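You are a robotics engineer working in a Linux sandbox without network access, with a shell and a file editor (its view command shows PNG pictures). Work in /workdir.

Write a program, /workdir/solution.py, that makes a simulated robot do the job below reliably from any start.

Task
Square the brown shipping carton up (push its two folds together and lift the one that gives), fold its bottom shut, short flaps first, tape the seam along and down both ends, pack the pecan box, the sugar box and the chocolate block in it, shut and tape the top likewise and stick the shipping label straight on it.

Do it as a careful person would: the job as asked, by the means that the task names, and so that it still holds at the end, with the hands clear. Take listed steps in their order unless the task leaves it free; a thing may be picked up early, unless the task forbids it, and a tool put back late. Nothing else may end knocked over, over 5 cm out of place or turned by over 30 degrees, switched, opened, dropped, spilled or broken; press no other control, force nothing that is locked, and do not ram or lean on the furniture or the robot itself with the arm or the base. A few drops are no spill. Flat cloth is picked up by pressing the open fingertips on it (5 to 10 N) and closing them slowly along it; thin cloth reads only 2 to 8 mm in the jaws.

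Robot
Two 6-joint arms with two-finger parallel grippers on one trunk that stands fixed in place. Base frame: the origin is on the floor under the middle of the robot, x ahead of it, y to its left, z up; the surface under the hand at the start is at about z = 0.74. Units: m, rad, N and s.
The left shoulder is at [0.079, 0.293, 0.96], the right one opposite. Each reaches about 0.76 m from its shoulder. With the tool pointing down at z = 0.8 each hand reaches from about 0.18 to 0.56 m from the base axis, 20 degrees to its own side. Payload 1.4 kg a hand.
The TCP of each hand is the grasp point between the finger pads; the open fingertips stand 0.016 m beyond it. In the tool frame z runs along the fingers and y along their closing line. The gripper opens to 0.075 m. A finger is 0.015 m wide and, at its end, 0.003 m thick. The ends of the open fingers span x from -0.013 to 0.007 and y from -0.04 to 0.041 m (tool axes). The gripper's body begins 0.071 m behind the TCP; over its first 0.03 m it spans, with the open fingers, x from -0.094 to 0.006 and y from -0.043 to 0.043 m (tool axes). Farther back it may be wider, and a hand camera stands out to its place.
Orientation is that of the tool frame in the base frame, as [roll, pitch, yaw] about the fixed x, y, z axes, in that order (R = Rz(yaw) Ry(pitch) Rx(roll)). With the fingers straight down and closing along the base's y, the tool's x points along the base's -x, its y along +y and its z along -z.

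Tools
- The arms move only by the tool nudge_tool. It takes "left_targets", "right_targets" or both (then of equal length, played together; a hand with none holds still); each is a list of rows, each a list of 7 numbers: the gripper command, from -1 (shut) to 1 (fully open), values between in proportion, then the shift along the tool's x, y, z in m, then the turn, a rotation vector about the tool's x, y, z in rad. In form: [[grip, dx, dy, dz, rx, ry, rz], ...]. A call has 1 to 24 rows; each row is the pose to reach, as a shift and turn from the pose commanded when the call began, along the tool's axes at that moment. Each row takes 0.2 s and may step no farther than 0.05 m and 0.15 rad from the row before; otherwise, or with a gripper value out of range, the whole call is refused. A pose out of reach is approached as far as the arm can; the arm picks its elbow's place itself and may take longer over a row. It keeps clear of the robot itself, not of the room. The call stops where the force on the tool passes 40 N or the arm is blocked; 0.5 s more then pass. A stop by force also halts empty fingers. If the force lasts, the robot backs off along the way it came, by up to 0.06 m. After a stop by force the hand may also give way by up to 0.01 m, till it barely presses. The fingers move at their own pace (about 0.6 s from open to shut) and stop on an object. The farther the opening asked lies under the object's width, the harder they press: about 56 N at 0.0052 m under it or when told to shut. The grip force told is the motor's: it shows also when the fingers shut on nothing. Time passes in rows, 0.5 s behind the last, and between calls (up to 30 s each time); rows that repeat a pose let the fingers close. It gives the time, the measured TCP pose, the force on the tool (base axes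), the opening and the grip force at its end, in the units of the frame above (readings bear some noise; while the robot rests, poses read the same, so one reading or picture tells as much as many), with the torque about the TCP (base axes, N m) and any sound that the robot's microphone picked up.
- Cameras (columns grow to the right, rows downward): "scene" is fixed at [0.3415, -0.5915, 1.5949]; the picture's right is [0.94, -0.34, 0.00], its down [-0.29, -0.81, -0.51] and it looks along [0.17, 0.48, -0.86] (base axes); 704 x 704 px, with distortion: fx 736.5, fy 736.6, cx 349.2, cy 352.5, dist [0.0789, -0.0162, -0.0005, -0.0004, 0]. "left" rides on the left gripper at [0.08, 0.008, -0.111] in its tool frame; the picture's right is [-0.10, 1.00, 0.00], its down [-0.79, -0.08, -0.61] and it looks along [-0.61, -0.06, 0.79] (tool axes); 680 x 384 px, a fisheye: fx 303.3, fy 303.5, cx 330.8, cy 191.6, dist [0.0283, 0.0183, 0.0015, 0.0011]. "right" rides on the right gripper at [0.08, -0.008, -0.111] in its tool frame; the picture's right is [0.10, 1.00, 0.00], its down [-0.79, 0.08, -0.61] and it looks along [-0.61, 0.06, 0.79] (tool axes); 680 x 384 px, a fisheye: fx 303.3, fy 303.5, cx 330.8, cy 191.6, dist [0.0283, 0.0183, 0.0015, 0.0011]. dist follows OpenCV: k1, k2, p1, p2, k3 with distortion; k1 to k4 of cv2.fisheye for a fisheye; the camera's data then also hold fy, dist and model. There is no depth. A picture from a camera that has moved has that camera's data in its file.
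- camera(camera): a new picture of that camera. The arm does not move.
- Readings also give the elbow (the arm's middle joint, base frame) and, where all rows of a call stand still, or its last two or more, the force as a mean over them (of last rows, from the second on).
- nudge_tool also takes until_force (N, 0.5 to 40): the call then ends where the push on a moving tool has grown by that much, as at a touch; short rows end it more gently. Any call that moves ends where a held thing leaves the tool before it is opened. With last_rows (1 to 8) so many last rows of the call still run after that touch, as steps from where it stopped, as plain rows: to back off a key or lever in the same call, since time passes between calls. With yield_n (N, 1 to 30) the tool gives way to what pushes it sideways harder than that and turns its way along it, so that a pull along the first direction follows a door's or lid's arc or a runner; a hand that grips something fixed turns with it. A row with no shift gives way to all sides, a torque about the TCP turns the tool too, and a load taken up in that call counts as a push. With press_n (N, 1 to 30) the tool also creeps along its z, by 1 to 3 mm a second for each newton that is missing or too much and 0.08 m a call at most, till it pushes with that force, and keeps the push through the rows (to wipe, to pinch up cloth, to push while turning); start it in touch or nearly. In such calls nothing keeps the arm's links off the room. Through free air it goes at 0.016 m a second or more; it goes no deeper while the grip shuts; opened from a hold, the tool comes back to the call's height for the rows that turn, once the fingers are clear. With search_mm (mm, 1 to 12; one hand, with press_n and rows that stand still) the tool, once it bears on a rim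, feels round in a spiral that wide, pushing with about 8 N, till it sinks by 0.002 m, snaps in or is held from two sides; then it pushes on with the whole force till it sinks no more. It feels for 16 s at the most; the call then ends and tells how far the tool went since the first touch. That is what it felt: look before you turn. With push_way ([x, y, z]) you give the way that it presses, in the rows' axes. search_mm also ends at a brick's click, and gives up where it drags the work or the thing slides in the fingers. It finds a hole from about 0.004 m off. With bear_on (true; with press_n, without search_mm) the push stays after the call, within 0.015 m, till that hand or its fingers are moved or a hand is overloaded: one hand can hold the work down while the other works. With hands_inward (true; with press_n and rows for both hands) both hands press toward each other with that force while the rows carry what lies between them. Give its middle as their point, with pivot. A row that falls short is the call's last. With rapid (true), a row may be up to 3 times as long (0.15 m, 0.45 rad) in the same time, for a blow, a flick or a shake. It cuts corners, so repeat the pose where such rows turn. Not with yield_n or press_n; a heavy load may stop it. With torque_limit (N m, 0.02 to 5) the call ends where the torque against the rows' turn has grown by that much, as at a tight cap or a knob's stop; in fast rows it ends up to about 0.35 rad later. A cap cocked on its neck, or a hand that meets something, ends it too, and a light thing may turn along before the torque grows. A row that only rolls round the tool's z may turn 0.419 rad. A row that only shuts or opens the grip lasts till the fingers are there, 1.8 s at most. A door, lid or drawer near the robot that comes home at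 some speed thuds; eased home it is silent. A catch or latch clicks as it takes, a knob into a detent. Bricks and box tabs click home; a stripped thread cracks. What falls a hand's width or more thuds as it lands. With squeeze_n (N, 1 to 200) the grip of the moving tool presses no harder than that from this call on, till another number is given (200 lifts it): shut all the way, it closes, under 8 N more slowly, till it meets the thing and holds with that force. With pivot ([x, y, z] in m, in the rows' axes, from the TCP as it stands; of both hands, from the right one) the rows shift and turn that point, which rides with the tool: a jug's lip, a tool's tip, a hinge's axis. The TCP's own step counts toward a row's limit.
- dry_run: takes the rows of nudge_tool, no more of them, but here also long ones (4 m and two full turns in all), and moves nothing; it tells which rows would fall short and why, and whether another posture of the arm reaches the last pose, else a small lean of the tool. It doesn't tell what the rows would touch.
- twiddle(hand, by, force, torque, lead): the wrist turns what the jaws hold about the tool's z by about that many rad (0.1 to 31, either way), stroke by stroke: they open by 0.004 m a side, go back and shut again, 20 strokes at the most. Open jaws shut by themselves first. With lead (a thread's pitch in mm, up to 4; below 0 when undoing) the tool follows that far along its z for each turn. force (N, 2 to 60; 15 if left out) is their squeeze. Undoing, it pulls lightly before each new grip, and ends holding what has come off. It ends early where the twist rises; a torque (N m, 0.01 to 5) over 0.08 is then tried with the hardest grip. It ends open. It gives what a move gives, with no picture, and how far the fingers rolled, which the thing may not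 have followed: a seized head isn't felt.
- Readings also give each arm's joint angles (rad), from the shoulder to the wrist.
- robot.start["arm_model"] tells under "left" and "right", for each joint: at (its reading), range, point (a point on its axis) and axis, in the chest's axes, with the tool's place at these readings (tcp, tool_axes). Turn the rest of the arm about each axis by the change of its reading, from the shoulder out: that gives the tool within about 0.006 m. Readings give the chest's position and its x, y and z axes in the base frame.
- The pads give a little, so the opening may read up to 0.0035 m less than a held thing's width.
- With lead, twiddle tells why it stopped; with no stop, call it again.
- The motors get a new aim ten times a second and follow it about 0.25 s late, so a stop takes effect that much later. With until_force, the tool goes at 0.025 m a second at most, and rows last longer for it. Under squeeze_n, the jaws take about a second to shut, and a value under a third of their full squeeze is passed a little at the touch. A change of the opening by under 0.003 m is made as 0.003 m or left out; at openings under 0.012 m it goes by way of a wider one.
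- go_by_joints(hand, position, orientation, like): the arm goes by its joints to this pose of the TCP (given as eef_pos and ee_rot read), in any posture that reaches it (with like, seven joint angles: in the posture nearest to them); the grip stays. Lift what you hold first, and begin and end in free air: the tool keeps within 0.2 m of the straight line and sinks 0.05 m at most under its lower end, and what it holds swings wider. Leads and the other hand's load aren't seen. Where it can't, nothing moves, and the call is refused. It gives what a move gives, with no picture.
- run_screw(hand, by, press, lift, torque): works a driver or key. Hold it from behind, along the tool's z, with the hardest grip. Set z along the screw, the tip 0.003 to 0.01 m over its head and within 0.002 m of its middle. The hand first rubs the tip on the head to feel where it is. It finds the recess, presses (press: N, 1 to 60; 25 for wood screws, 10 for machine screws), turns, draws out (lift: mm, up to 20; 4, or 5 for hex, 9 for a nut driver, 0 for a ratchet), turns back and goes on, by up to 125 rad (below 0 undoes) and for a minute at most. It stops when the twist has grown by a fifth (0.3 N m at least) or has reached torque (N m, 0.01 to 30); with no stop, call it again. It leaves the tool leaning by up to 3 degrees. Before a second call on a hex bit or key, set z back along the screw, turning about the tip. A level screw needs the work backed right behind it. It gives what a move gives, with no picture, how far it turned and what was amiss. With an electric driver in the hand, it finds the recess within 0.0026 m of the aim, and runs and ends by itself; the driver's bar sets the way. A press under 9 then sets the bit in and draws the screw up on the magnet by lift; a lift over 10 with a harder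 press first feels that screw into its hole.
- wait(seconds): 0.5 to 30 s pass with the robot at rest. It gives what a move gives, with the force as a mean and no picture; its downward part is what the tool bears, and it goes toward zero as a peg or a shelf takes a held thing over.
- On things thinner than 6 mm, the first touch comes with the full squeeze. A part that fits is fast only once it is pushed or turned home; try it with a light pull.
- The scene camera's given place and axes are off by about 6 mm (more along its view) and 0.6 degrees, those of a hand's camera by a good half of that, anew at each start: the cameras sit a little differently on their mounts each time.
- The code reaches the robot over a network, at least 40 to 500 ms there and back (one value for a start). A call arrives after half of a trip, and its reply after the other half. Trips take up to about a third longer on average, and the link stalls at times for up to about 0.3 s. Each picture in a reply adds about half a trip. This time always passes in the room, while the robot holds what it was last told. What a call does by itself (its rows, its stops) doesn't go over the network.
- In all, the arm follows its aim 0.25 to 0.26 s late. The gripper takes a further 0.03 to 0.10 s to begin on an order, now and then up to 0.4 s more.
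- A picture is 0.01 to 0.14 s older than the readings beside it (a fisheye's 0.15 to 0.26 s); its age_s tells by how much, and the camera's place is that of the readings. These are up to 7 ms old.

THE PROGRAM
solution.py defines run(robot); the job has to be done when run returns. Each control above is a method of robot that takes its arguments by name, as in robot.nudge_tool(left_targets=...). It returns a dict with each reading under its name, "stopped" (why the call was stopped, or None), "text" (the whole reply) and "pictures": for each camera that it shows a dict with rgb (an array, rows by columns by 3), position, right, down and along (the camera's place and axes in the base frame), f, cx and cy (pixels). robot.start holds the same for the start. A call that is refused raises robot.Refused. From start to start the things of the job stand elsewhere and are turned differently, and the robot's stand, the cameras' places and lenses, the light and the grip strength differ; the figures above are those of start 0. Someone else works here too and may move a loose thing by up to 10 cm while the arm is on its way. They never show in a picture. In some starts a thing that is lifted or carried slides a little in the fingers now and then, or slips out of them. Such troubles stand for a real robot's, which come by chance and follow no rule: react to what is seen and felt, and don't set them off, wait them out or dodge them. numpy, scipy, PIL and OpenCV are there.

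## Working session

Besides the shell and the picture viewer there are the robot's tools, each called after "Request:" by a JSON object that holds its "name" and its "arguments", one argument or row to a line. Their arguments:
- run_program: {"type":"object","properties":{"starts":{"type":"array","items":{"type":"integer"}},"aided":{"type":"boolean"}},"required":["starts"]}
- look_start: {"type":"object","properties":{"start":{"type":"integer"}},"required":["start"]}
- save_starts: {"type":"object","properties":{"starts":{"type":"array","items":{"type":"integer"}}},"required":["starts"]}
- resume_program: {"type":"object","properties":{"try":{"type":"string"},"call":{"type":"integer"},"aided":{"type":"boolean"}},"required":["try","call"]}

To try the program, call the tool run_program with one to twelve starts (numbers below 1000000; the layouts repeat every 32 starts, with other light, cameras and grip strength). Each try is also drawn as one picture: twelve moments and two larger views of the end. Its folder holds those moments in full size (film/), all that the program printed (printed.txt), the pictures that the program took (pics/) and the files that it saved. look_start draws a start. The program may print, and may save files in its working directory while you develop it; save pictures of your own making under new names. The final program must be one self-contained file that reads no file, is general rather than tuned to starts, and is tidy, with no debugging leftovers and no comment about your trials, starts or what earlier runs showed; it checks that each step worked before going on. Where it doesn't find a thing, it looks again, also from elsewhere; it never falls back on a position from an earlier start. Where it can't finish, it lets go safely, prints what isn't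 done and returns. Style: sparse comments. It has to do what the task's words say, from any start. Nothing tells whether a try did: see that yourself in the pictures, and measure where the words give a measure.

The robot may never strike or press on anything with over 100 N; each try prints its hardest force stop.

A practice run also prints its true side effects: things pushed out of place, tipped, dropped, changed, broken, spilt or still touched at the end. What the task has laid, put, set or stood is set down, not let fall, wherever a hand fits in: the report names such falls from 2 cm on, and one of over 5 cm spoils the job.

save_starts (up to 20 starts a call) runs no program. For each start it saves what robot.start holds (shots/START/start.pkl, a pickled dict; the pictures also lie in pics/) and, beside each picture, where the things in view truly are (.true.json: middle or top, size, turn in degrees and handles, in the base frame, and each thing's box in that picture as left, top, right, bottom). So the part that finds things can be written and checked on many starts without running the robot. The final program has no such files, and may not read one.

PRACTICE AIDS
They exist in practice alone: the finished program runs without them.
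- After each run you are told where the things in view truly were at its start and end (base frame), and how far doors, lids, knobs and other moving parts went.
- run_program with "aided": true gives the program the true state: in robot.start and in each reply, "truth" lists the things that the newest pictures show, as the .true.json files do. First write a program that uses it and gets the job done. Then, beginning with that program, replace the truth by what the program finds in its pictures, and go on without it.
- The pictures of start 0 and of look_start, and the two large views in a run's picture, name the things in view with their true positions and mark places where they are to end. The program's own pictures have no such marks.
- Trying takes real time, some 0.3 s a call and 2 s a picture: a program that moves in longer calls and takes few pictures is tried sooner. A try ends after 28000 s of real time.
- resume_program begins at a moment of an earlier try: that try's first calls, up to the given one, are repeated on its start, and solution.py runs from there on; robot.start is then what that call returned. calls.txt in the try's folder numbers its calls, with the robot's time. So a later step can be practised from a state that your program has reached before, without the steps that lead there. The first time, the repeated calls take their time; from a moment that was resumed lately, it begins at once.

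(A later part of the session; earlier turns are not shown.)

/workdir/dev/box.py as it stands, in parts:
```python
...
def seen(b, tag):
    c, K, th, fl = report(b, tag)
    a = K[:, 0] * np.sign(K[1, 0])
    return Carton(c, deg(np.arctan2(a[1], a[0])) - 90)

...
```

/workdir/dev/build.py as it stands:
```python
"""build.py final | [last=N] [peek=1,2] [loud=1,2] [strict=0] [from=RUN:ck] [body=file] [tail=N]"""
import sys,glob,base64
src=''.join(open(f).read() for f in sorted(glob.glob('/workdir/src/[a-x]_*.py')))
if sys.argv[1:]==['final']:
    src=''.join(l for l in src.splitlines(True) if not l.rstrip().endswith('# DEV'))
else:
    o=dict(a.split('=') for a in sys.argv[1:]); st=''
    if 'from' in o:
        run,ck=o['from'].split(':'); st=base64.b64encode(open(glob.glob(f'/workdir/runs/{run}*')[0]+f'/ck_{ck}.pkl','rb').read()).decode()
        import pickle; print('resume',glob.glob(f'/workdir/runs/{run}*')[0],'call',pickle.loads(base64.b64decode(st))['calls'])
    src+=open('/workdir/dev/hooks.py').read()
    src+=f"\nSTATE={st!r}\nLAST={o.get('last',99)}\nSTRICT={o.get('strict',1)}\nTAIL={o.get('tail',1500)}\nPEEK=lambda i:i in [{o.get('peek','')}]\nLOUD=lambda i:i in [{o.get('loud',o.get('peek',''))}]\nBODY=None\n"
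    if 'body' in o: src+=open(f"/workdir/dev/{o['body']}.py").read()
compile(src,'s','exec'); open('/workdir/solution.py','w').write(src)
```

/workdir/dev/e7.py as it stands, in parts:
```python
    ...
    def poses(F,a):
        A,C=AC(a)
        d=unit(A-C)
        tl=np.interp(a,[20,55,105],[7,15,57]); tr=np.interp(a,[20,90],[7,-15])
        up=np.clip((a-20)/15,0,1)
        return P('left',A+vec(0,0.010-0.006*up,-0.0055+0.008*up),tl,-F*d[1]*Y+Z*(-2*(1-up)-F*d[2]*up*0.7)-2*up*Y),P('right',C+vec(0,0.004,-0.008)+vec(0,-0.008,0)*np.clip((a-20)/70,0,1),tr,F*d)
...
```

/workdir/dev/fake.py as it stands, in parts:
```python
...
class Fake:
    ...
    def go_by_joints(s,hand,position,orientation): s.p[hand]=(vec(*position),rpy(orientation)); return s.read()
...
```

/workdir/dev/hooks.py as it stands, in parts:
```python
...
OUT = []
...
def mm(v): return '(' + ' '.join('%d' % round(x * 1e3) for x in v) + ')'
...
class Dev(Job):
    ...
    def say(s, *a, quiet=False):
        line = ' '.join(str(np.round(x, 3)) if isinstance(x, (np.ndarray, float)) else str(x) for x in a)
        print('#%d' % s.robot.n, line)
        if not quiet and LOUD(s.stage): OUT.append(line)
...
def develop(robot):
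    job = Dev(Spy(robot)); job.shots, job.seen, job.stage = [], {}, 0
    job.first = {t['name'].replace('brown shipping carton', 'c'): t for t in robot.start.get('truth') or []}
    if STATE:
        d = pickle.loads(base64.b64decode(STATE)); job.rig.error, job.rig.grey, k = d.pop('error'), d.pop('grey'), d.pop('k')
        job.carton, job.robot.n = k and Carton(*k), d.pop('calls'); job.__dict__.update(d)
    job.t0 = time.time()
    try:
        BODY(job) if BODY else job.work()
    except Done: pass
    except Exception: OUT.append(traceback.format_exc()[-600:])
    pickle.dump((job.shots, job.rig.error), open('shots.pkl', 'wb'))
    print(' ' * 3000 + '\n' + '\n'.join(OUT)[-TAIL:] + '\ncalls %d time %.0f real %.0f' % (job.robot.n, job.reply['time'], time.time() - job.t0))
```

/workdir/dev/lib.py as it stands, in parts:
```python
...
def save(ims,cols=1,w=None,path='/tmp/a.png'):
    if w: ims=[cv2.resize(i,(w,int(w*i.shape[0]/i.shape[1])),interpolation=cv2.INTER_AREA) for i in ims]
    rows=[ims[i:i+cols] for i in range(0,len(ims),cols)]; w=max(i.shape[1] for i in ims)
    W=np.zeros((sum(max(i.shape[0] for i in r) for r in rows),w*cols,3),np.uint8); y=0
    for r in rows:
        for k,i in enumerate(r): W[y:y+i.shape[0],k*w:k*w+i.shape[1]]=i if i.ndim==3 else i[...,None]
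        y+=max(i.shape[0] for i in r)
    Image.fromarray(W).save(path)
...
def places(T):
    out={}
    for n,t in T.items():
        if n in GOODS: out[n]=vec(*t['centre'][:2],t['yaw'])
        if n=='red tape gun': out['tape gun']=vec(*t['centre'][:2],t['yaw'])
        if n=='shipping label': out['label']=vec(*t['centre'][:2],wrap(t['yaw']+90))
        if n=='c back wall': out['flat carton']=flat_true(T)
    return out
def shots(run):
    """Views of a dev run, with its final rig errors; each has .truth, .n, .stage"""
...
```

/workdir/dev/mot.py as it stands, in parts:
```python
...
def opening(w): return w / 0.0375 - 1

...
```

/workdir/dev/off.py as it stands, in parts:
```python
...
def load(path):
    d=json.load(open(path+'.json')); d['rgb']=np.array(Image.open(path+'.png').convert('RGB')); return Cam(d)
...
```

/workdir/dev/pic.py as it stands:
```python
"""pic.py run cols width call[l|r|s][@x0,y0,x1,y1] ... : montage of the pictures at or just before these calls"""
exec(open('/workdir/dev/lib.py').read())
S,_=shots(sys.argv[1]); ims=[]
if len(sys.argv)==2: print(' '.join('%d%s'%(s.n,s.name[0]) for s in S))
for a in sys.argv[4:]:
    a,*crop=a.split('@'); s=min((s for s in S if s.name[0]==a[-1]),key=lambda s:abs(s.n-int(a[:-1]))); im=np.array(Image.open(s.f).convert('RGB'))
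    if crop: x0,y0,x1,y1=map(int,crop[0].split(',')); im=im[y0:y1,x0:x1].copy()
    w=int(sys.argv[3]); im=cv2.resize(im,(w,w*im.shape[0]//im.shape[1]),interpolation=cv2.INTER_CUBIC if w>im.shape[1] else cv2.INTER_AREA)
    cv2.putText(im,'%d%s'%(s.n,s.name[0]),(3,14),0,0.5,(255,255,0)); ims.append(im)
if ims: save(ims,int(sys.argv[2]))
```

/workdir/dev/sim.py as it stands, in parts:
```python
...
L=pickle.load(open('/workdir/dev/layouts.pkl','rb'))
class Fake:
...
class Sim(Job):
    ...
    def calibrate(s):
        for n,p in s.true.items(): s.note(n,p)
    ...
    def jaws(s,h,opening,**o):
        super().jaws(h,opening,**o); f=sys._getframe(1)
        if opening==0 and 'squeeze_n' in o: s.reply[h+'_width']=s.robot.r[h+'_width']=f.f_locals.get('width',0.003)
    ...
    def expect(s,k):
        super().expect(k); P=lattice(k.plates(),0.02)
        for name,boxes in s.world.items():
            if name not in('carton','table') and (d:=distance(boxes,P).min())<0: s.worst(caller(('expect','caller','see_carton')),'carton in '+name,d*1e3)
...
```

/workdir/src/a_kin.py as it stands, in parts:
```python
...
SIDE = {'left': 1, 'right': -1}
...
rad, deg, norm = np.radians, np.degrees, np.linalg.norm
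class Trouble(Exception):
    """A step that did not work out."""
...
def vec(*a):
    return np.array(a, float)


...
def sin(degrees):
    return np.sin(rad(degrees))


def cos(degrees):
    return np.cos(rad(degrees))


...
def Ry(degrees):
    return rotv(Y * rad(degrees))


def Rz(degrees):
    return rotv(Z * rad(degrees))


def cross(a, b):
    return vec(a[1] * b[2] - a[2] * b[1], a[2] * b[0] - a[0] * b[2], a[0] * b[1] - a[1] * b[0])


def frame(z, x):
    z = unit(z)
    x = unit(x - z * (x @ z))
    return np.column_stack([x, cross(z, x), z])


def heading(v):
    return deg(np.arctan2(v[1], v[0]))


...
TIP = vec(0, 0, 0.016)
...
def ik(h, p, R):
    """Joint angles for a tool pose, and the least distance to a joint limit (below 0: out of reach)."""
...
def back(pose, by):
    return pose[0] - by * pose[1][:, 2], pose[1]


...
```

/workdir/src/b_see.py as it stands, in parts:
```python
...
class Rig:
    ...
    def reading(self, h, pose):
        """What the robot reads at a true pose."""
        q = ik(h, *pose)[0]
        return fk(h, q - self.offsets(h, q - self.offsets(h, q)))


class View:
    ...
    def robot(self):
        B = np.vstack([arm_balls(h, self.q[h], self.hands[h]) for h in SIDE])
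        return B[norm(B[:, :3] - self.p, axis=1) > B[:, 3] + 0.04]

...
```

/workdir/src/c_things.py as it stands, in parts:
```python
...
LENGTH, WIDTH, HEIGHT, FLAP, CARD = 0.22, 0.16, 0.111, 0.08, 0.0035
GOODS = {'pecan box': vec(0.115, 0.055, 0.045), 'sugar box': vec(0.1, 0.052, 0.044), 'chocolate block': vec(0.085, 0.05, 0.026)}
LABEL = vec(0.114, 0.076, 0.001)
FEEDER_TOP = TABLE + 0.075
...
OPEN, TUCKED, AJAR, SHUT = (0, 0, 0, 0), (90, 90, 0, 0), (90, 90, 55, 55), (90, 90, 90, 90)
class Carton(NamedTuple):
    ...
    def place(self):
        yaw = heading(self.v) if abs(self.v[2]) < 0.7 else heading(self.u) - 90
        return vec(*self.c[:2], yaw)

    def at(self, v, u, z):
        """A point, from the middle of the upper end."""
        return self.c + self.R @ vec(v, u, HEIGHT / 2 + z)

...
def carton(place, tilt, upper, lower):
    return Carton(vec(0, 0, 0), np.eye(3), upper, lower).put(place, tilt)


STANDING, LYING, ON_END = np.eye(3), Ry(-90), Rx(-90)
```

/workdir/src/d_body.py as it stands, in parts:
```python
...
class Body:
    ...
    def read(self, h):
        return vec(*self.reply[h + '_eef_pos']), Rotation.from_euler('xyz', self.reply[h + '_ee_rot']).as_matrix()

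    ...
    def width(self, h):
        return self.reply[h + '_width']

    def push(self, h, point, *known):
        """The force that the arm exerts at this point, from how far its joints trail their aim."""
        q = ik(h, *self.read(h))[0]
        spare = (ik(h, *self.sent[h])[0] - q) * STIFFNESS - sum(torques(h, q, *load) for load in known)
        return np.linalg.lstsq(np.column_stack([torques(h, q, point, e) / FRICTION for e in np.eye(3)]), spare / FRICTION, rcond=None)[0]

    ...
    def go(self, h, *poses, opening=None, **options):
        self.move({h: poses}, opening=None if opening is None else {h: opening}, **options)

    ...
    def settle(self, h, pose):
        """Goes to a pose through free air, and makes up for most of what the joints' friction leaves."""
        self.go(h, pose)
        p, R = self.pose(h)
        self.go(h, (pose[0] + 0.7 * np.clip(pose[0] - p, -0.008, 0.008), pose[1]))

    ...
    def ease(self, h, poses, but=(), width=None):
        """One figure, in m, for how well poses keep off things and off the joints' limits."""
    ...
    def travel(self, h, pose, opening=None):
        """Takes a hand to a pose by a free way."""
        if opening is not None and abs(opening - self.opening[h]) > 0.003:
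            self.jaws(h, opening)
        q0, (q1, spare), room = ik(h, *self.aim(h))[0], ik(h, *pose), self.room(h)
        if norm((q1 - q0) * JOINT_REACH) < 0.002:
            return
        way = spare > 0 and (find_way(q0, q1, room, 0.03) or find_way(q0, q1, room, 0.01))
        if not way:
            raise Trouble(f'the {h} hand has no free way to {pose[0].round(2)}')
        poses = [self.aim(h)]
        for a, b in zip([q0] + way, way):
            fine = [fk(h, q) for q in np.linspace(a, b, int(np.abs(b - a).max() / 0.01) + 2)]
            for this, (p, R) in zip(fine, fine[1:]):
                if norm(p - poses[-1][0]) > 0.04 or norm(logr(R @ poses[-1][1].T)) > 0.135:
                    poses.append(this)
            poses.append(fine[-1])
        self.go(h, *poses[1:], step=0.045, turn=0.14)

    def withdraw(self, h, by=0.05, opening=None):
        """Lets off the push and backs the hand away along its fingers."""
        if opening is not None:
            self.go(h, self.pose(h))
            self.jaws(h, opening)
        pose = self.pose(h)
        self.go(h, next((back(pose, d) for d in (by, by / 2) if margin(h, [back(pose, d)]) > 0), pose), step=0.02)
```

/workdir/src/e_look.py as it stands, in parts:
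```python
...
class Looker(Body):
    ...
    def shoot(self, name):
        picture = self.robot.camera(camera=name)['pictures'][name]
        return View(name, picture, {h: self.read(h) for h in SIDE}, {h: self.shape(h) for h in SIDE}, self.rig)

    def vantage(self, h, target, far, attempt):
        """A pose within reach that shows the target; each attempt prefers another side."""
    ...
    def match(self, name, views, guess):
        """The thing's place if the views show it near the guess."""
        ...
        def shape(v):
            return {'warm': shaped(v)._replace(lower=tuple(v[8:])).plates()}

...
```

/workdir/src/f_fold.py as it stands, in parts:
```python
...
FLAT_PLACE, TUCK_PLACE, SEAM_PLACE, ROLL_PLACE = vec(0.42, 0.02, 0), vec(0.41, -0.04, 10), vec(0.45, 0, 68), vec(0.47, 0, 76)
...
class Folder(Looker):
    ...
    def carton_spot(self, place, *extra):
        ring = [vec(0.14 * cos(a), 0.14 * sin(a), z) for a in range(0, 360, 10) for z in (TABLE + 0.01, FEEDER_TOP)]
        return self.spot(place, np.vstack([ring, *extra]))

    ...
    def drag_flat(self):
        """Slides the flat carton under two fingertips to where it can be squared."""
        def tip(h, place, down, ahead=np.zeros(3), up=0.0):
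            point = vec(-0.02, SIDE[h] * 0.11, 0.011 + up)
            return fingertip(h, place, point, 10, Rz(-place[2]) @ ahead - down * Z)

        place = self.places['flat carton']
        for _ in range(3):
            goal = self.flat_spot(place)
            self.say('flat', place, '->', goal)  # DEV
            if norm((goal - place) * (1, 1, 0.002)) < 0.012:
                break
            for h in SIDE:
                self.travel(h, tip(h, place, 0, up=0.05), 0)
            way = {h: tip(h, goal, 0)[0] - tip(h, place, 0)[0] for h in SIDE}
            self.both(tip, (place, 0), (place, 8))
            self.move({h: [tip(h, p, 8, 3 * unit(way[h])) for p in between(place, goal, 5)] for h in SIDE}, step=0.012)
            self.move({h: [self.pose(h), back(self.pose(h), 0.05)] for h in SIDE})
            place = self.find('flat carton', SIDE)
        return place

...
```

View /tmp/a.png

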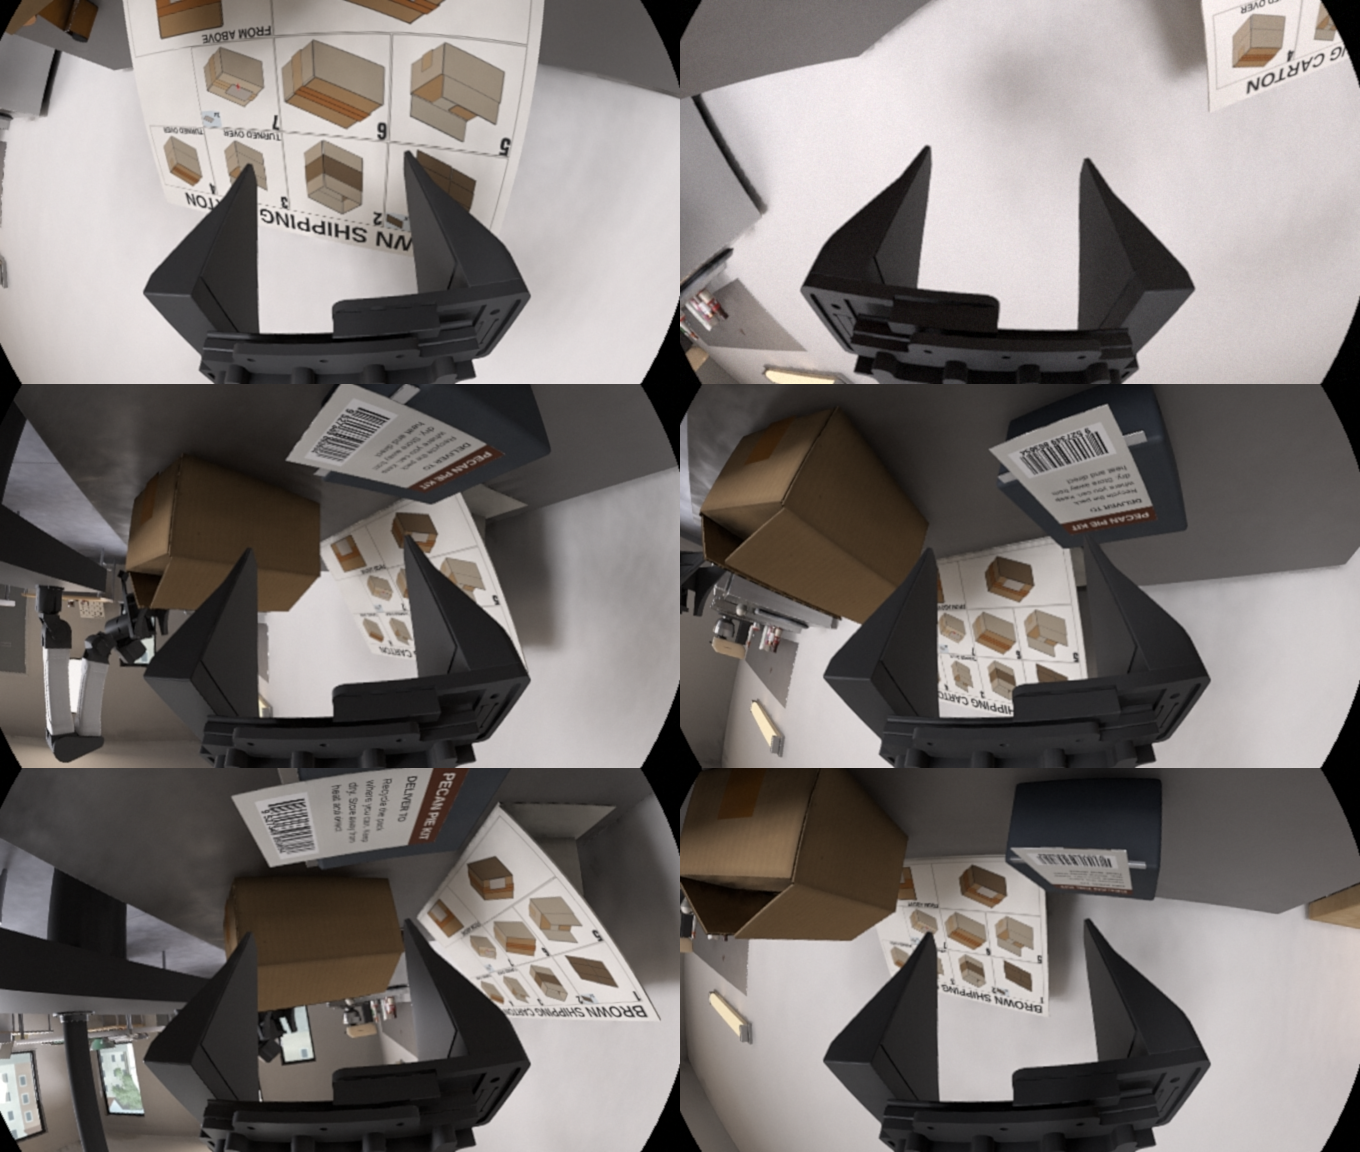

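```bash
cd /workdir; python3 - <<'E'
exec(open('/workdir/dev/lib.py').read())
S,rig=shots('075')
def crop(f,b,w=600,flip=True):
    im=np.array(Image.open(f).convert('RGB'))[b[1]:b[3],b[0]:b[2]]
    if flip: im=im[::-1,::-1]
    return cv2.resize(im.copy(),(w,w*im.shape[0]//im.shape[1]),interpolation=cv2.INTER_CUBIC)
save([crop(S[0].f,(140,0,400,140)),crop(S[3].f,(250,150,410,260)),crop('start0/pics/000_scene.png',(400,0,704,380),flip=False),crop(S[4].f,(410,60,600,230))],2)
E
```

```text
(no output)
```

View /tmp/a.png

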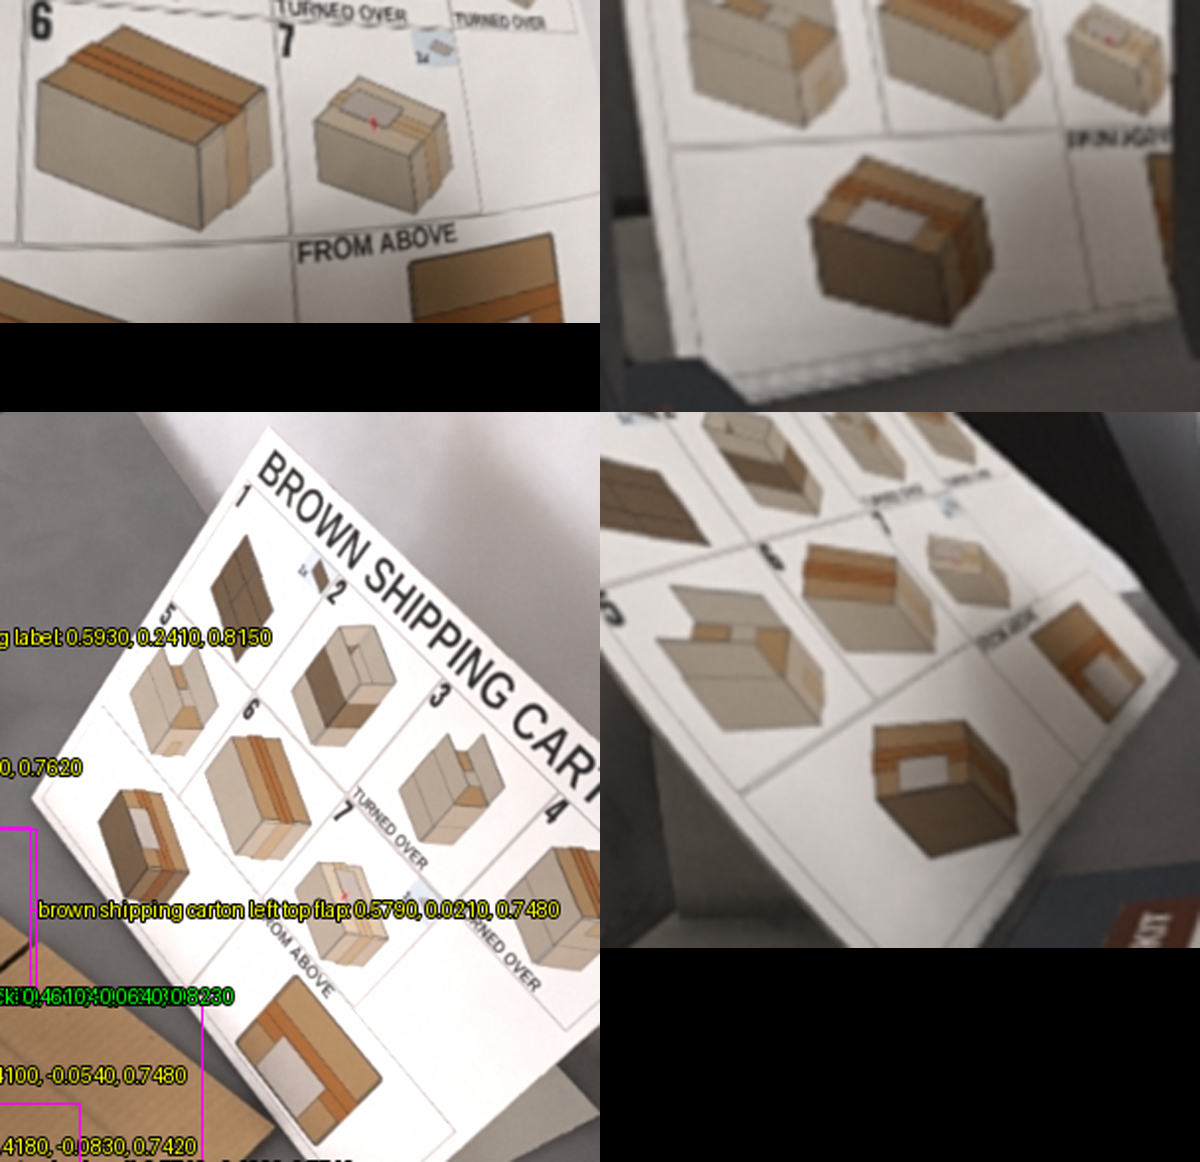

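```bash
cd /workdir; cat > src/i_label.py <<'E'
# ---------------------------------------------------------------- labelling

BITE, LABEL_V = 0.016, -0.035


def nip(point, ahead, pitch, roll):
    """The jaws one over the other, their tips at the point."""
    R = frame(ahead * cos(pitch) - Z * sin(pitch), roll * cross(Z, ahead))
    return point - R @ TIP, R


def at_feeder(place, pitch, roll, out=0.0, up=0.0):
    ahead = Rz(place[2]) @ X
    return nip(vec(*place[:2], FEEDER_TOP + up) + ahead * (BITE - LABEL[0] / 2 - out), ahead, pitch, roll)


def over_top(k, pitch, roll, up, out=0.0):
    return nip(k.at(LABEL_V, LABEL[0] / 2 - BITE + out, CARD / 2 + up), -k.u, pitch, roll)


class Labeller(Packer):
    """Sticks the label on."""


E
cat > /tmp/t.py <<'E'
exec(open('/workdir/dev/sim.py').read().split("o=dict(a.split")[0])
LOUD=0
for n in range(0,32,2):
    job=Sim(Fake(pickle.load(open(f'/workdir/shots/{n}/start.pkl','rb')))); job.true=L[n]; job.bad={}; job.stage=0; job.calibrate()
    for g in (*GOODS,'flat carton'): del job.world[g]
    k=carton(job.carton_spot(SEAM_PLACE),STANDING,SHUT,SHUT); job.expect(k); p=L[n]['label']
    print(n,p.round(2),k.place.round(2),'pick',[[round(1e3*job.ease('left',[at_feeder(p,pitch,roll,o,u) for o,u in ((0,0),(0.04,0),(0.06,0.04))],('label',),0.03)) for pitch in (0,10,20,30)] for roll in (1,-1)],
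      'lay',[[round(1e3*job.ease('left',[over_top(k,pitch,roll,u,o) for o,u in ((0,0),(0.04,0),(0.0,0.06))],('carton',),0.01)) for pitch in (20,30,40)] for roll in (1,-1)])
E
python3 /tmp/t.py
```

```text
0 [ 0.59  0.24 33.  ] [ 0.45  0.   68.  ] pick [[-51, -39, -23, -17], [-82, -12, -66, -80]] lay [[14, 38, 65], [26, 20, 16]]
2 [0.48 0.35 3.  ] [ 0.45  0.   68.  ] pick [[-186, -153, -101, -54], [-172, -134, -87, 1]] lay [[14, 38, 65], [26, 20, 16]]
4 [0.52 0.26 0.  ] [ 0.45  0.   68.  ] pick [[-141, -106, -62, 17], [-155, -119, -75, 10]] lay [[14, 38, 65], [26, 20, 16]]
6 [ 0.69  0.31 -2.  ] [ 0.45  0.   68.  ] pick [[-70, 8, 41, 47], [-67, 11, 44, 55]] lay [[14, 38, 65], [26, 20, 16]]
8 [0.64 0.34 9.  ] [ 0.45  0.   68.  ] pick [[-84, -54, 31, 57], [-90, -61, 25, 44]] lay [[14, 38, 65], [26, 20, 16]]
10 [  0.61   0.24 -20.  ] [ 0.45  0.   68.  ] pick [[-102, -71, 17, 30], [-86, -53, 35, 57]] lay [[14, 38, 65], [26, 20, 16]]
12 [  0.63   0.37 -31.  ] [ 0.45  0.   68.  ] pick [[-70, 15, -58, -72], [9, 37, 48, 57]] lay [[14, 38, 65], [26, 20, 16]]
14 [ 0.54  0.34 -2.  ] [ 0.45  0.   68.  ] pick [[-143, -109, -66, 16], [-129, -95, -53, 25]] lay [[14, 38, 65], [26, 20, 16]]
16 [0.62 0.31 0.  ] [ 0.45  0.   68.  ] pick [[-96, -67, 19, 51], [-95, -65, 21, 53]] lay [[14, 38, 65], [26, 20, 16]]
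18 [0.59 0.35 4.  ] [ 0.45  0.   68.  ] pick [[-107, -77, 11, 41], [-106, -75, 12, 43]] lay [[14, 38, 65], [26, 20, 16]]
20 [  0.55   0.33 -33.  ] [ 0.45  0.   68.  ] pick [[-103, 1, -66, -80], [-70, 30, 42, 57]] lay [[14, 38, 65], [26, 20, 16]]
22 [ 0.58  0.15 16.  ] [ 0.44 -0.02 68.  ] pick [[-64, -39, -26, -16], [-92, -51, -14, -59]] lay [[5, 30, 55], [24, 16, 10]]
24 [  0.6    0.36 -38.  ] [ 0.45  0.   68.  ] pick [[-72, -54, -83, -96], [9, 24, 37, 53]] lay [[14, 38, 65], [26, 20, 16]]
26 [ 0.5   0.27 -3.  ] [ 0.45  0.   68.  ] pick [[-158, -122, -77, 8], [-161, -124, -79, 7]] lay [[14, 38, 65], [26, 20, 16]]
28 [ 0.58  0.26 -4.  ] [ 0.45  0.   68.  ] pick [[-110, -80, 9, 38], [-112, -81, 7, 37]] lay [[14, 38, 65], [26, 20, 16]]
30 [ 0.56  0.31 31.  ] [ 0.45  0.   68.  ] pick [[-77, -20, -8, 19], [-108, -66, 4, -58]] lay [[14, 38, 65], [26, 20, 16]]
```

```bash
cd /workdir; cat > src/i_label.py <<'E'
# ---------------------------------------------------------------- labelling

BITE, LABEL_V = 0.016, -0.035


def nip(point, yaw, pitch, swing, roll):
    """The jaws one over the other with their tips at the point, and the label running from there along yaw."""
    R = Rz(yaw) @ Ry(pitch) @ Rz(swing) @ frame(X, roll * Y)
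    return point - R @ TIP, R


def at_feeder(place, grip, out=0.0, up=0.0):
    return nip(vec(*place[:2], FEEDER_TOP + up) + Rz(place[2]) @ X * (BITE - LABEL[0] / 2 - out), place[2], *grip)


def over_top(k, grip, up, out=0.0):
    return nip(k.at(LABEL_V, LABEL[0] / 2 - BITE + out, CARD / 2 + up), heading(-k.u), *grip)


class Labeller(Packer):
    """Sticks the label on."""


E
cat > /tmp/t.py <<'E'
exec(open('/workdir/dev/sim.py').read().split("o=dict(a.split")[0])
LOUD=0
for n in range(0,32):
    job=Sim(Fake(pickle.load(open(f'/workdir/shots/{n}/start.pkl','rb')))); job.true=L[n]; job.bad={}; job.stage=0; job.calibrate()
    for g in (*GOODS,'flat carton'): del job.world[g]
    k=carton(job.carton_spot(SEAM_PLACE),STANDING,SHUT,SHUT); job.expect(k); p=L[n]['label']; job.world['label']=job.world['label'][:1]
    res=[]
    for swing,roll in itertools.product((0,-15,15,-30,30,-45,45),(1,-1)):
        lay=job.ease('left',[over_top(k,(28,swing,roll),u,o) for o,u in ((0,0.004),(0.04,0.01),(0.0,0.06))],(),0.003)
        for pitch in (10,20,30,40):
            g=(pitch,swing,roll); pick=job.ease('left',[back(at_feeder(p,g),0.03),at_feeder(p,g,0.005),at_feeder(p,g,0.02,0.05)],(),0.02)
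            res.append((min(pick,0.006)+min(lay,0)-0.00005*(abs(swing)+pitch),g,round(pick*1e3),round(lay*1e3)))
    res.sort(reverse=True)
    print(n,p.round(2),[r[1:] for r in res[:4]])
E
python3 /tmp/t.py
```

```text
0 [ 0.59  0.24 33.  ] [((40, 0, 1), 10, -2), ((40, -15, 1), 10, -3), ((20, -30, 1), 12, -3), ((30, -30, 1), 11, -3)]
1 [0.57 0.21 0.  ] [((30, 0, -1), 12, -2), ((40, 0, 1), 10, -2), ((40, 0, -1), 10, -2), ((20, -15, 1), 11, -3)]
2 [0.48 0.35 3.  ] [((30, 0, 1), 8, -2), ((30, 0, -1), 12, -2), ((40, 0, 1), 10, -2), ((40, 0, -1), 10, -2)]
3 [ 0.61  0.27 22.  ] [((20, 0, 1), 6, -2), ((20, 0, -1), 14, -2), ((30, 0, 1), 12, -2), ((30, 0, -1), 12, -2)]
4 [0.52 0.26 0.  ] [((30, 0, 1), 12, -2), ((30, 0, -1), 12, -2), ((40, 0, 1), 10, -2), ((40, 0, -1), 10, -2)]
5 [ 0.54  0.31 -5.  ] [((20, 0, -1), 8, -2), ((30, 0, 1), 12, -2), ((30, 0, -1), 12, -2), ((40, 0, 1), 10, -2)]
6 [ 0.69  0.31 -2.  ] [((10, 0, 1), 13, -2), ((10, 0, -1), 14, -2), ((20, 0, 1), 14, -2), ((20, 0, -1), 14, -2)]
7 [0.57 0.26 0.  ] [((20, 0, 1), 14, -2), ((20, 0, -1), 9, -2), ((30, 0, 1), 12, -2), ((30, 0, -1), 12, -2)]
8 [0.64 0.34 9.  ] [((20, 0, 1), 14, -2), ((20, 0, -1), 14, -2), ((30, 0, 1), 12, -2), ((30, 0, -1), 12, -2)]
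9 [0.52 0.21 0.  ] [((30, 0, -1), 12, -2), ((40, 0, -1), 10, -2), ((30, -15, 1), 11, -3), ((40, 15, -1), 10, -3)]
10 [  0.61   0.24 -20.  ] [((20, 0, 1), 14, -2), ((20, 0, -1), 14, -2), ((30, 0, 1), 12, -2), ((30, 0, -1), 12, -2)]
11 [ 0.62  0.35 29.  ] [((10, 0, 1), 14, -2), ((20, 0, 1), 14, -2), ((20, 0, -1), 14, -2), ((30, 0, 1), 12, -2)]
12 [  0.63   0.37 -31.  ] [((10, 0, 1), 14, -2), ((10, 0, -1), 14, -2), ((20, 0, -1), 14, -2), ((30, 0, -1), 12, -2)]
13 [ 0.59  0.22 30.  ] [((40, -15, 1), 10, -3), ((30, -30, 1), 11, -3), ((40, -30, 1), 9, -3), ((20, -30, 1), 4, -3)]
14 [ 0.54  0.34 -2.  ] [((20, 0, -1), 7, -2), ((30, 0, 1), 12, -2), ((30, 0, -1), 12, -2), ((40, 0, 1), 10, -2)]
15 [  0.61   0.24 -28.  ] [((10, 0, -1), 14, -2), ((20, 0, 1), 14, -2), ((20, 0, -1), 14, -2), ((30, 0, 1), 12, -2)]
16 [0.62 0.31 0.  ] [((20, 0, 1), 14, -2), ((20, 0, -1), 14, -2), ((30, 0, 1), 12, -2), ((30, 0, -1), 12, -2)]
17 [ 0.62  0.23 -5.  ] [((20, 0, 1), 14, -2), ((20, 0, -1), 14, -2), ((30, 0, 1), 12, -2), ((30, 0, -1), 12, -2)]
18 [0.59 0.35 4.  ] [((20, 0, 1), 14, -2), ((20, 0, -1), 14, -2), ((30, 0, 1), 12, -2), ((30, 0, -1), 12, -2)]
19 [0.46 0.23 1.  ] [((30, 0, 1), 12, -2), ((40, 0, 1), 10, -2), ((40, 0, -1), 10, -2), ((30, 15, -1), 8, -3)]
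20 [  0.55   0.33 -33.  ] [((10, 0, -1), 14, -2), ((20, 0, -1), 14, -2), ((30, 0, -1), 12, -2), ((40, 0, -1), 10, -2)]
21 [0.62 0.3  5.  ] [((20, 0, 1), 14, -2), ((20, 0, -1), 14, -2), ((30, 0, 1), 12, -2), ((30, 0, -1), 12, -2)]
22 [ 0.58  0.15 16.  ] [((30, -15, -1), 10, -3), ((40, -15, -1), 6, -3), ((30, -45, 1), 10, -3), ((40, -45, 1), 8, -3)]
23 [  0.56   0.27 -12.  ] [((20, 0, -1), 14, -2), ((30, 0, 1), 12, -2), ((30, 0, -1), 12, -2), ((20, 0, 1), 5, -2)]
24 [  0.6    0.36 -38.  ] [((10, 0, -1), 14, -2), ((10, 0, 1), 6, -2), ((20, 0, -1), 14, -2), ((30, 0, -1), 12, -2)]
25 [ 0.5  0.2 -2. ] [((30, 0, -1), 12, -2), ((40, 0, -1), 10, -2), ((30, -15, 1), 11, -3), ((40, 15, -1), 10, -3)]
26 [ 0.5   0.27 -3.  ] [((30, 0, 1), 12, -2), ((30, 0, -1), 12, -2), ((40, 0, 1), 10, -2), ((40, 0, -1), 10, -2)]
27 [0.52 0.31 0.  ] [((30, 0, 1), 12, -2), ((30, 0, -1), 12, -2), ((40, 0, 1), 10, -2), ((40, 0, -1), 10, -2)]
28 [ 0.58  0.26 -4.  ] [((20, 0, 1), 14, -2), ((20, 0, -1), 14, -2), ((30, 0, 1), 12, -2), ((30, 0, -1), 12, -2)]
29 [0.57 0.21 0.  ] [((30, 0, -1), 12, -2), ((40, 0, 1), 10, -2), ((40, 0, -1), 10, -2), ((20, -15, 1), 11, -3)]
30 [ 0.56  0.31 31.  ] [((20, 0, -1), 10, -2), ((30, 0, 1), 12, -2), ((40, 0, 1), 10, -2), ((20, -15, 1), 13, -3)]
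31 [0.56 0.29 2.  ] [((20, 0, 1), 12, -2), ((20, 0, -1), 7, -2), ((30, 0, 1), 12, -2), ((30, 0, -1), 12, -2)]
```

```bash
cd /workdir; cat > dev/b2.py <<'E'
def lab(job, tag, cams=('scene', 'right')):
    for c in cams: job.shoot(c)
    t = job.seen.get('shipping label')
    job.say(tag, 'tip', mm(job.tip('left')), 'w %.4f' % job.width('left'), 'F', job.push('left', job.tip('left')).round(1), t and (mm(t['centre']), t['size'], t['yaw'], t['tilt'], t['foot_top_z']), job.reply.get('heard'))
def BODY(job):
    job.expect(job.carton._replace(upper=AJAR))
    p = job.places['label']
    job.travel('left', job.vantage('left', vec(p[0], p[1], FEEDER_TOP), 0.25, 1), 0.075); v = job.shoot('left')
    p = job.match('label', [v], p)
    g = (30, 0, -1)
    job.travel('right', job.vantage('right', vec(p[0] - 0.06, p[1], FEEDER_TOP), 0.35, 2), 0.075)
    job.travel('left', at_feeder(p, g, 0.04, 0.012), 0.024)
    job.settle('left', at_feeder(p, g, 0.03, 0.008)); lab(job, 'before', ('scene', 'right', 'left'))
    job.settle('left', at_feeder(p, g, 0, 0.002)); lab(job, 'in', ('scene', 'right', 'left'))
    job.jaws('left', 0, squeeze_n=200); lab(job, 'shut')
    for out, up in ((0.005, 0.01), (0.015, 0.03), (0.04, 0.05), (0.06, 0.1)):
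        job.go('left', at_feeder(p, g, out, up), step=0.008); lab(job, 'pull %s' % up)
E
python3 dev/build.py peek=11 from=074_start27:11 body=b2
```

```text
resume /workdir/runs/074_start27 call 489
```

Request:
{"name": "resume_program", "arguments": {
  "try": "074_start27",
  "call": 489,
  "aided": true
}}

```text
start 27: the program ran to its end; ended at 863 s after 32 calls; force stops 0; side effects: none; picture: runs/076_start27/film.png
truly, at the start (base frame, m): brown shipping carton middle [0.425, 0.1, 0.742], turned -90.0 degrees; pecan box middle [0.436, 0.316, 0.762], turned 87.0 degrees; brown shipping carton inside top [0.375, 0.1, 0.823], turned -90.0 degrees; sugar box middle [0.275, -0.273, 0.762], turned 75.0 degrees; chocolate block middle [0.29, 0.36, 0.753], turned -92.0 degrees; shipping label middle [0.518, 0.31, 0.815], turned -90.0 degrees; brown shipping carton back bottom flap middle [0.329, -0.06, 0.751], turned to 0.0 degrees (shut 90.0, open 0.0); brown shipping carton right bottom flap middle [0.333, -0.09, 0.745], turned to -0.0 degrees (shut 90.0, open 0.0); brown shipping carton left bottom flap middle [0.333, 0.13, 0.748], turned to 0.0 degrees (shut 90.0, open 0.0); brown shipping carton back wall middle [0.425, -0.06, 0.751], turned to 178.0 degrees (shut 90.0, open 0.0); brown shipping carton front bottom flap middle [0.329, 0.1, 0.742], turned to 0.0 degrees (shut 90.0, open 0.0); brown shipping carton left wall middle [0.425, 0.13, 0.748], turned to 2.0 degrees (shut 90.0, open 0.0); label feeder middle [0.544, 0.31, 0.777], turned -90.0 degrees; brown shipping carton right wall middle [0.425, -0.09, 0.745], turned to 2.0 degrees (shut 90.0, open 0.0); brown shipping carton left top flap middle [0.517, 0.13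, 0.748], turned to 0.0 degrees (shut 90.0, open 0.0); brown shipping carton back top flap middle [0.521, -0.06, 0.751], turned to 0.0 degrees (shut 90.0, open 0.0)
truly, at the end (base frame, m): brown shipping carton middle [0.413, -0.063, 0.797], turned 155.0 degrees; shipping label middle [0.518, 0.31, 0.815], turned -90.0 degrees; label feeder middle [0.544, 0.31, 0.777], turned -90.0 degrees; brown shipping carton back top flap middle [0.473, 0.054, 0.877], turned to 53.3 degrees (shut 90.0, open 0.0); brown shipping carton back wall middle [0.487, 0.084, 0.797], turned to 87.8 degrees (shut 90.0, open 0.0); brown shipping carton front top flap middle [0.426, -0.033, 0.877], turned to 53.1 degrees (shut 90.0, open 0.0); brown shipping carton right top flap middle [0.384, 0.039, 0.85], turned to 88.8 degrees (shut 90.0, open 0.0); brown shipping carton right wall middle [0.348, 0.057, 0.797], turned to 92.2 degrees (shut 90.0, open 0.0); brown shipping carton left top flap middle [0.515, -0.018, 0.848], turned to 91.0 degrees (shut 90.0, open 0.0); brown shipping carton left wall middle [0.551, -0.036, 0.797], turned to 92.2 degrees (shut 90.0, open 0.0); red tape gun middle [0.555, -0.355, 0.769], turned 37.0 degrees; leaflet middle [0.784, 0.0, 0.873], turned -90.0 degrees
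truly, parts that move: brown shipping carton back bottom flap turns from 90 (shut) to 0 (open) degrees: 0 at the start, 0 to 90 on the way, 90 at the end; brown shipping carton right bottom flap turns from 90 (shut) to 0 (open) degrees: -0 at the start, -0 to -0 on the way, -0 at the end; brown shipping carton left bottom flap turns from 90 (shut) to 0 (open) degrees: 0 at the start, 0 to 0 on the way, 0 at the end; brown shipping carton back wall turns from 90 (shut) to 0 (open) degrees: 178 at the start, 87.8 to 178 on the way, 87.8 at the end; brown shipping carton front bottom flap turns from 90 (shut) to 0 (open) degrees: 0 at the start, 0 to 90 on the way, 90 at the end; brown shipping carton left wall turns from 90 (shut) to 0 (open) degrees: 2 at the start, 2 to 92.2 on the way, 92.2 at the end; brown shipping carton right wall turns from 90 (shut) to 0 (open) degrees: 2 at the start, 2 to 92.2 on the way, 92.2 at the end; brown shipping carton left top flap turns from 90 (shut) to 0 (open) degrees: 0 at the start, 0 to 91 on the way, 91 at the end
                                                                                                                                                                                                                                                                                                                                                                                                                                                                                                                                                                                                                                                                                                                                                                                                                                                                                                                                                                                                                                                                                                                                                                                                                                                                                                                                                                              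                                                                                                                                                                                                                                                                   
before tip (472 259 837) w 0.0238 F [-35.   16.    3.2] ('(518 310 815)', [0.076, 0.114, 0.0], -90.0, 0, [0.814, 0.816]) None
in tip (503 255 835) w 0.0238 F [-34.7  16.5   4. ] ('(518 310 815)', [0.076, 0.114, 0.0], -90.0, 0, [0.814, 0.816]) None
shut tip (503 256 834) w 0.0000 F [-33.4  15.9   3.1] ('(518 310 815)', [0.076, 0.114, 0.0], -90.0, 0, [0.814, 0.816]) None
pull 0.01 tip (501 255 848) w 0.0000 F [-27.6  14.    0.5] ('(518 310 815)', [0.076, 0.114, 0.0], -90.0, 0, [0.814, 0.816]) None
pull 0.03 tip (491 261 866) w 0.0000 F [-24.7  12.4  -1.3] ('(518 310 815)', [0.076, 0.114, 0.0], -90.0, 0, [0.814, 0.816]) None
pull 0.05 tip (465 267 883) w 0.0000 F [-21.2  10.7  -4.6] ('(518 310 815)', [0.076, 0.114, 0.0], -90.0, 0, [0.814, 0.816]) None
pull 0.1 tip (440 280 929) w 0.0000 F [ -5.4   4.7 -12.2] ('(518 310 815)', [0.076, 0.114, 0.0], -90.0, 0, [0.814, 0.816]) None
calls 521 time 862 real 52
```

```bash
cd /workdir; python3 dev/pic.py 076; python3 dev/pic.py 076 3 450 498s@0,0,450,400 499r 500l 503s@0,0,450,400 504r 520s@0,0,450,400; python3 - <<'E'
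exec(open('/workdir/dev/lib.py').read())
S,rig=shots('076')
p=vec(0.524,0.298,-1.6)
for o,u in ((0.04,0.012),(0.03,0.008),(0,0.002),(0.06,0.1)):
    pose=at_feeder(p,(30,0,-1),o,u); print('want',ik('left',*rig.reading('left',pose)))
for s in S:
    if s.name=='scene': print(s.n,ik('left',*s.m['read']['left']))
E
ls runs/076_start27/; tail -30 runs/076_start27/calls.txt | head -12
```

```text
492l 499s 500r 501l 504s 505r 506l 508s 509r 511s 512r 514s 515r 517s 518r 520s 521r
want (array([-0.2395,  0.3961,  2.7956, -1.0412,  1.3605,  1.4438]), np.float64(0.25840133970783574))
want (array([-0.2297,  0.4346,  2.7556, -1.041 ,  1.369 ,  1.4489]), np.float64(0.2984380673103235))
want (array([-0.2044,  0.5068,  2.6338, -0.995 ,  1.3907,  1.462 ]), np.float64(0.42023610818458446))
want (array([-0.2619, -0.1986,  2.7719, -0.4178,  1.3413,  1.4321]), np.float64(0.28209990607023316))
499 (array([-0.1448,  0.5641,  2.7199, -1.2335,  1.3097,  1.7342]), np.float64(0.30247080960466044))
504 (array([-0.118 ,  0.6052,  2.5942, -1.1558,  1.3315,  1.7465]), np.float64(0.3124786878438468))
508 (array([-0.122 ,  0.6119,  2.594 , -1.1639,  1.3282,  1.7451]), np.float64(0.3139008971763688))
511 (array([-0.1187,  0.5399,  2.6069, -1.1058,  1.3287,  1.7455]), np.float64(0.3134851708183648))
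514 (array([-0.1409,  0.4251,  2.6525, -1.0321,  1.3146,  1.7399]), np.float64(0.3191165630621611))
517 (array([-0.1783,  0.2803,  2.7533, -0.986 ,  1.281 ,  1.7202]), np.float64(0.3006525897087653))
520 (array([-0.2521, -0.0655,  2.7854, -0.658 ,  1.217 ,  1.6839]), np.float64(0.26859134471558166))
calls.txt
film
film.png
pics
printed.txt
shots.pkl
solution.py
492 837.7 s camera
493 838.9 s nudge_tool
494 841.4 s nudge_tool
495 842.5 s nudge_tool
496 847.7 s nudge_tool
497 848.5 s nudge_tool
498 849.4 s nudge_tool
499 849.6 s camera
500 849.8 s camera
501 850.1 s camera
502 851.4 s nudge_tool
503 852.3 s nudge_tool
```

View /tmp/a.png

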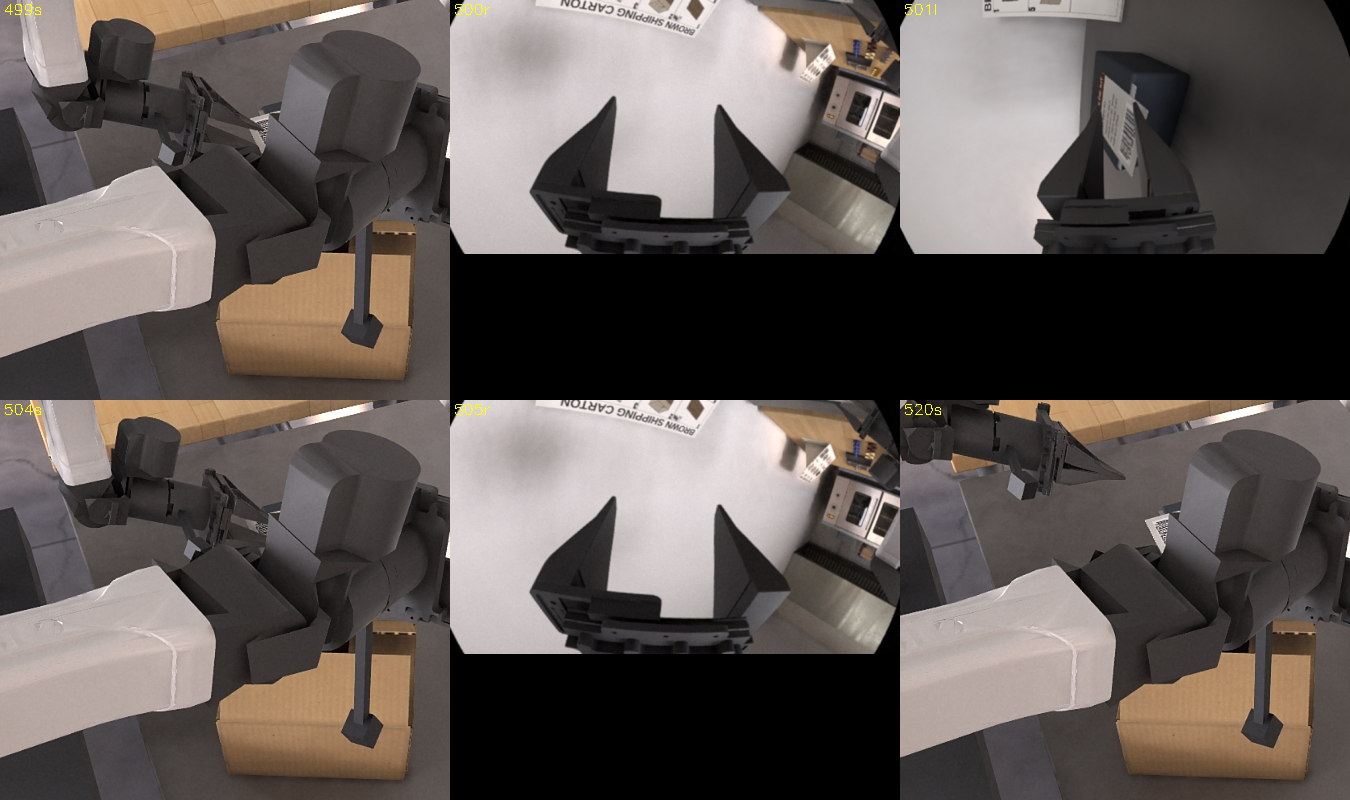

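```bash
cd /workdir; python3 - <<'E'
s=open('src/d_body.py').read()
s=s.replace("""        self.go(h, *poses[1:], step=0.045, turn=0.14)

""","""        self.go(h, *poses[1:], step=0.045, turn=0.14)
        if norm(self.pose(h)[0] - pose[0]) > (0.04 if len(self.load[h]) else 0.016):
            self.sent[h] = self.read(h)
            self.go(h, pose)
            if norm(self.pose(h)[0] - pose[0]) > 0.04:
                raise Trouble(f'the {h} hand does not get to {pose[0].round(2)}')

""")
open('src/d_body.py','w').write(s)
s=open('dev/hooks.py').read()
s=s.replace("""    job.t0 = time.time()
""","""        for h in SIDE:
            if norm(job.sent[h][0] - job.read(h)[0]) > 0.012 and not len(job.load[h]):
                OUT.append('RESYNC ' + h); job.reply = job.robot.go_by_joints(hand=h, position=list(job.reply[h + '_eef_pos']), orientation=list(job.reply[h + '_ee_rot']))
                job.sent[h], job.opening[h] = job.read(h), job.width(h)
    job.t0 = time.time()
""")
open('dev/hooks.py','w').write(s)
E
python3 dev/build.py peek=11 from=074_start27:11 body=b2
```

```text
resume /workdir/runs/074_start27 call 489
```

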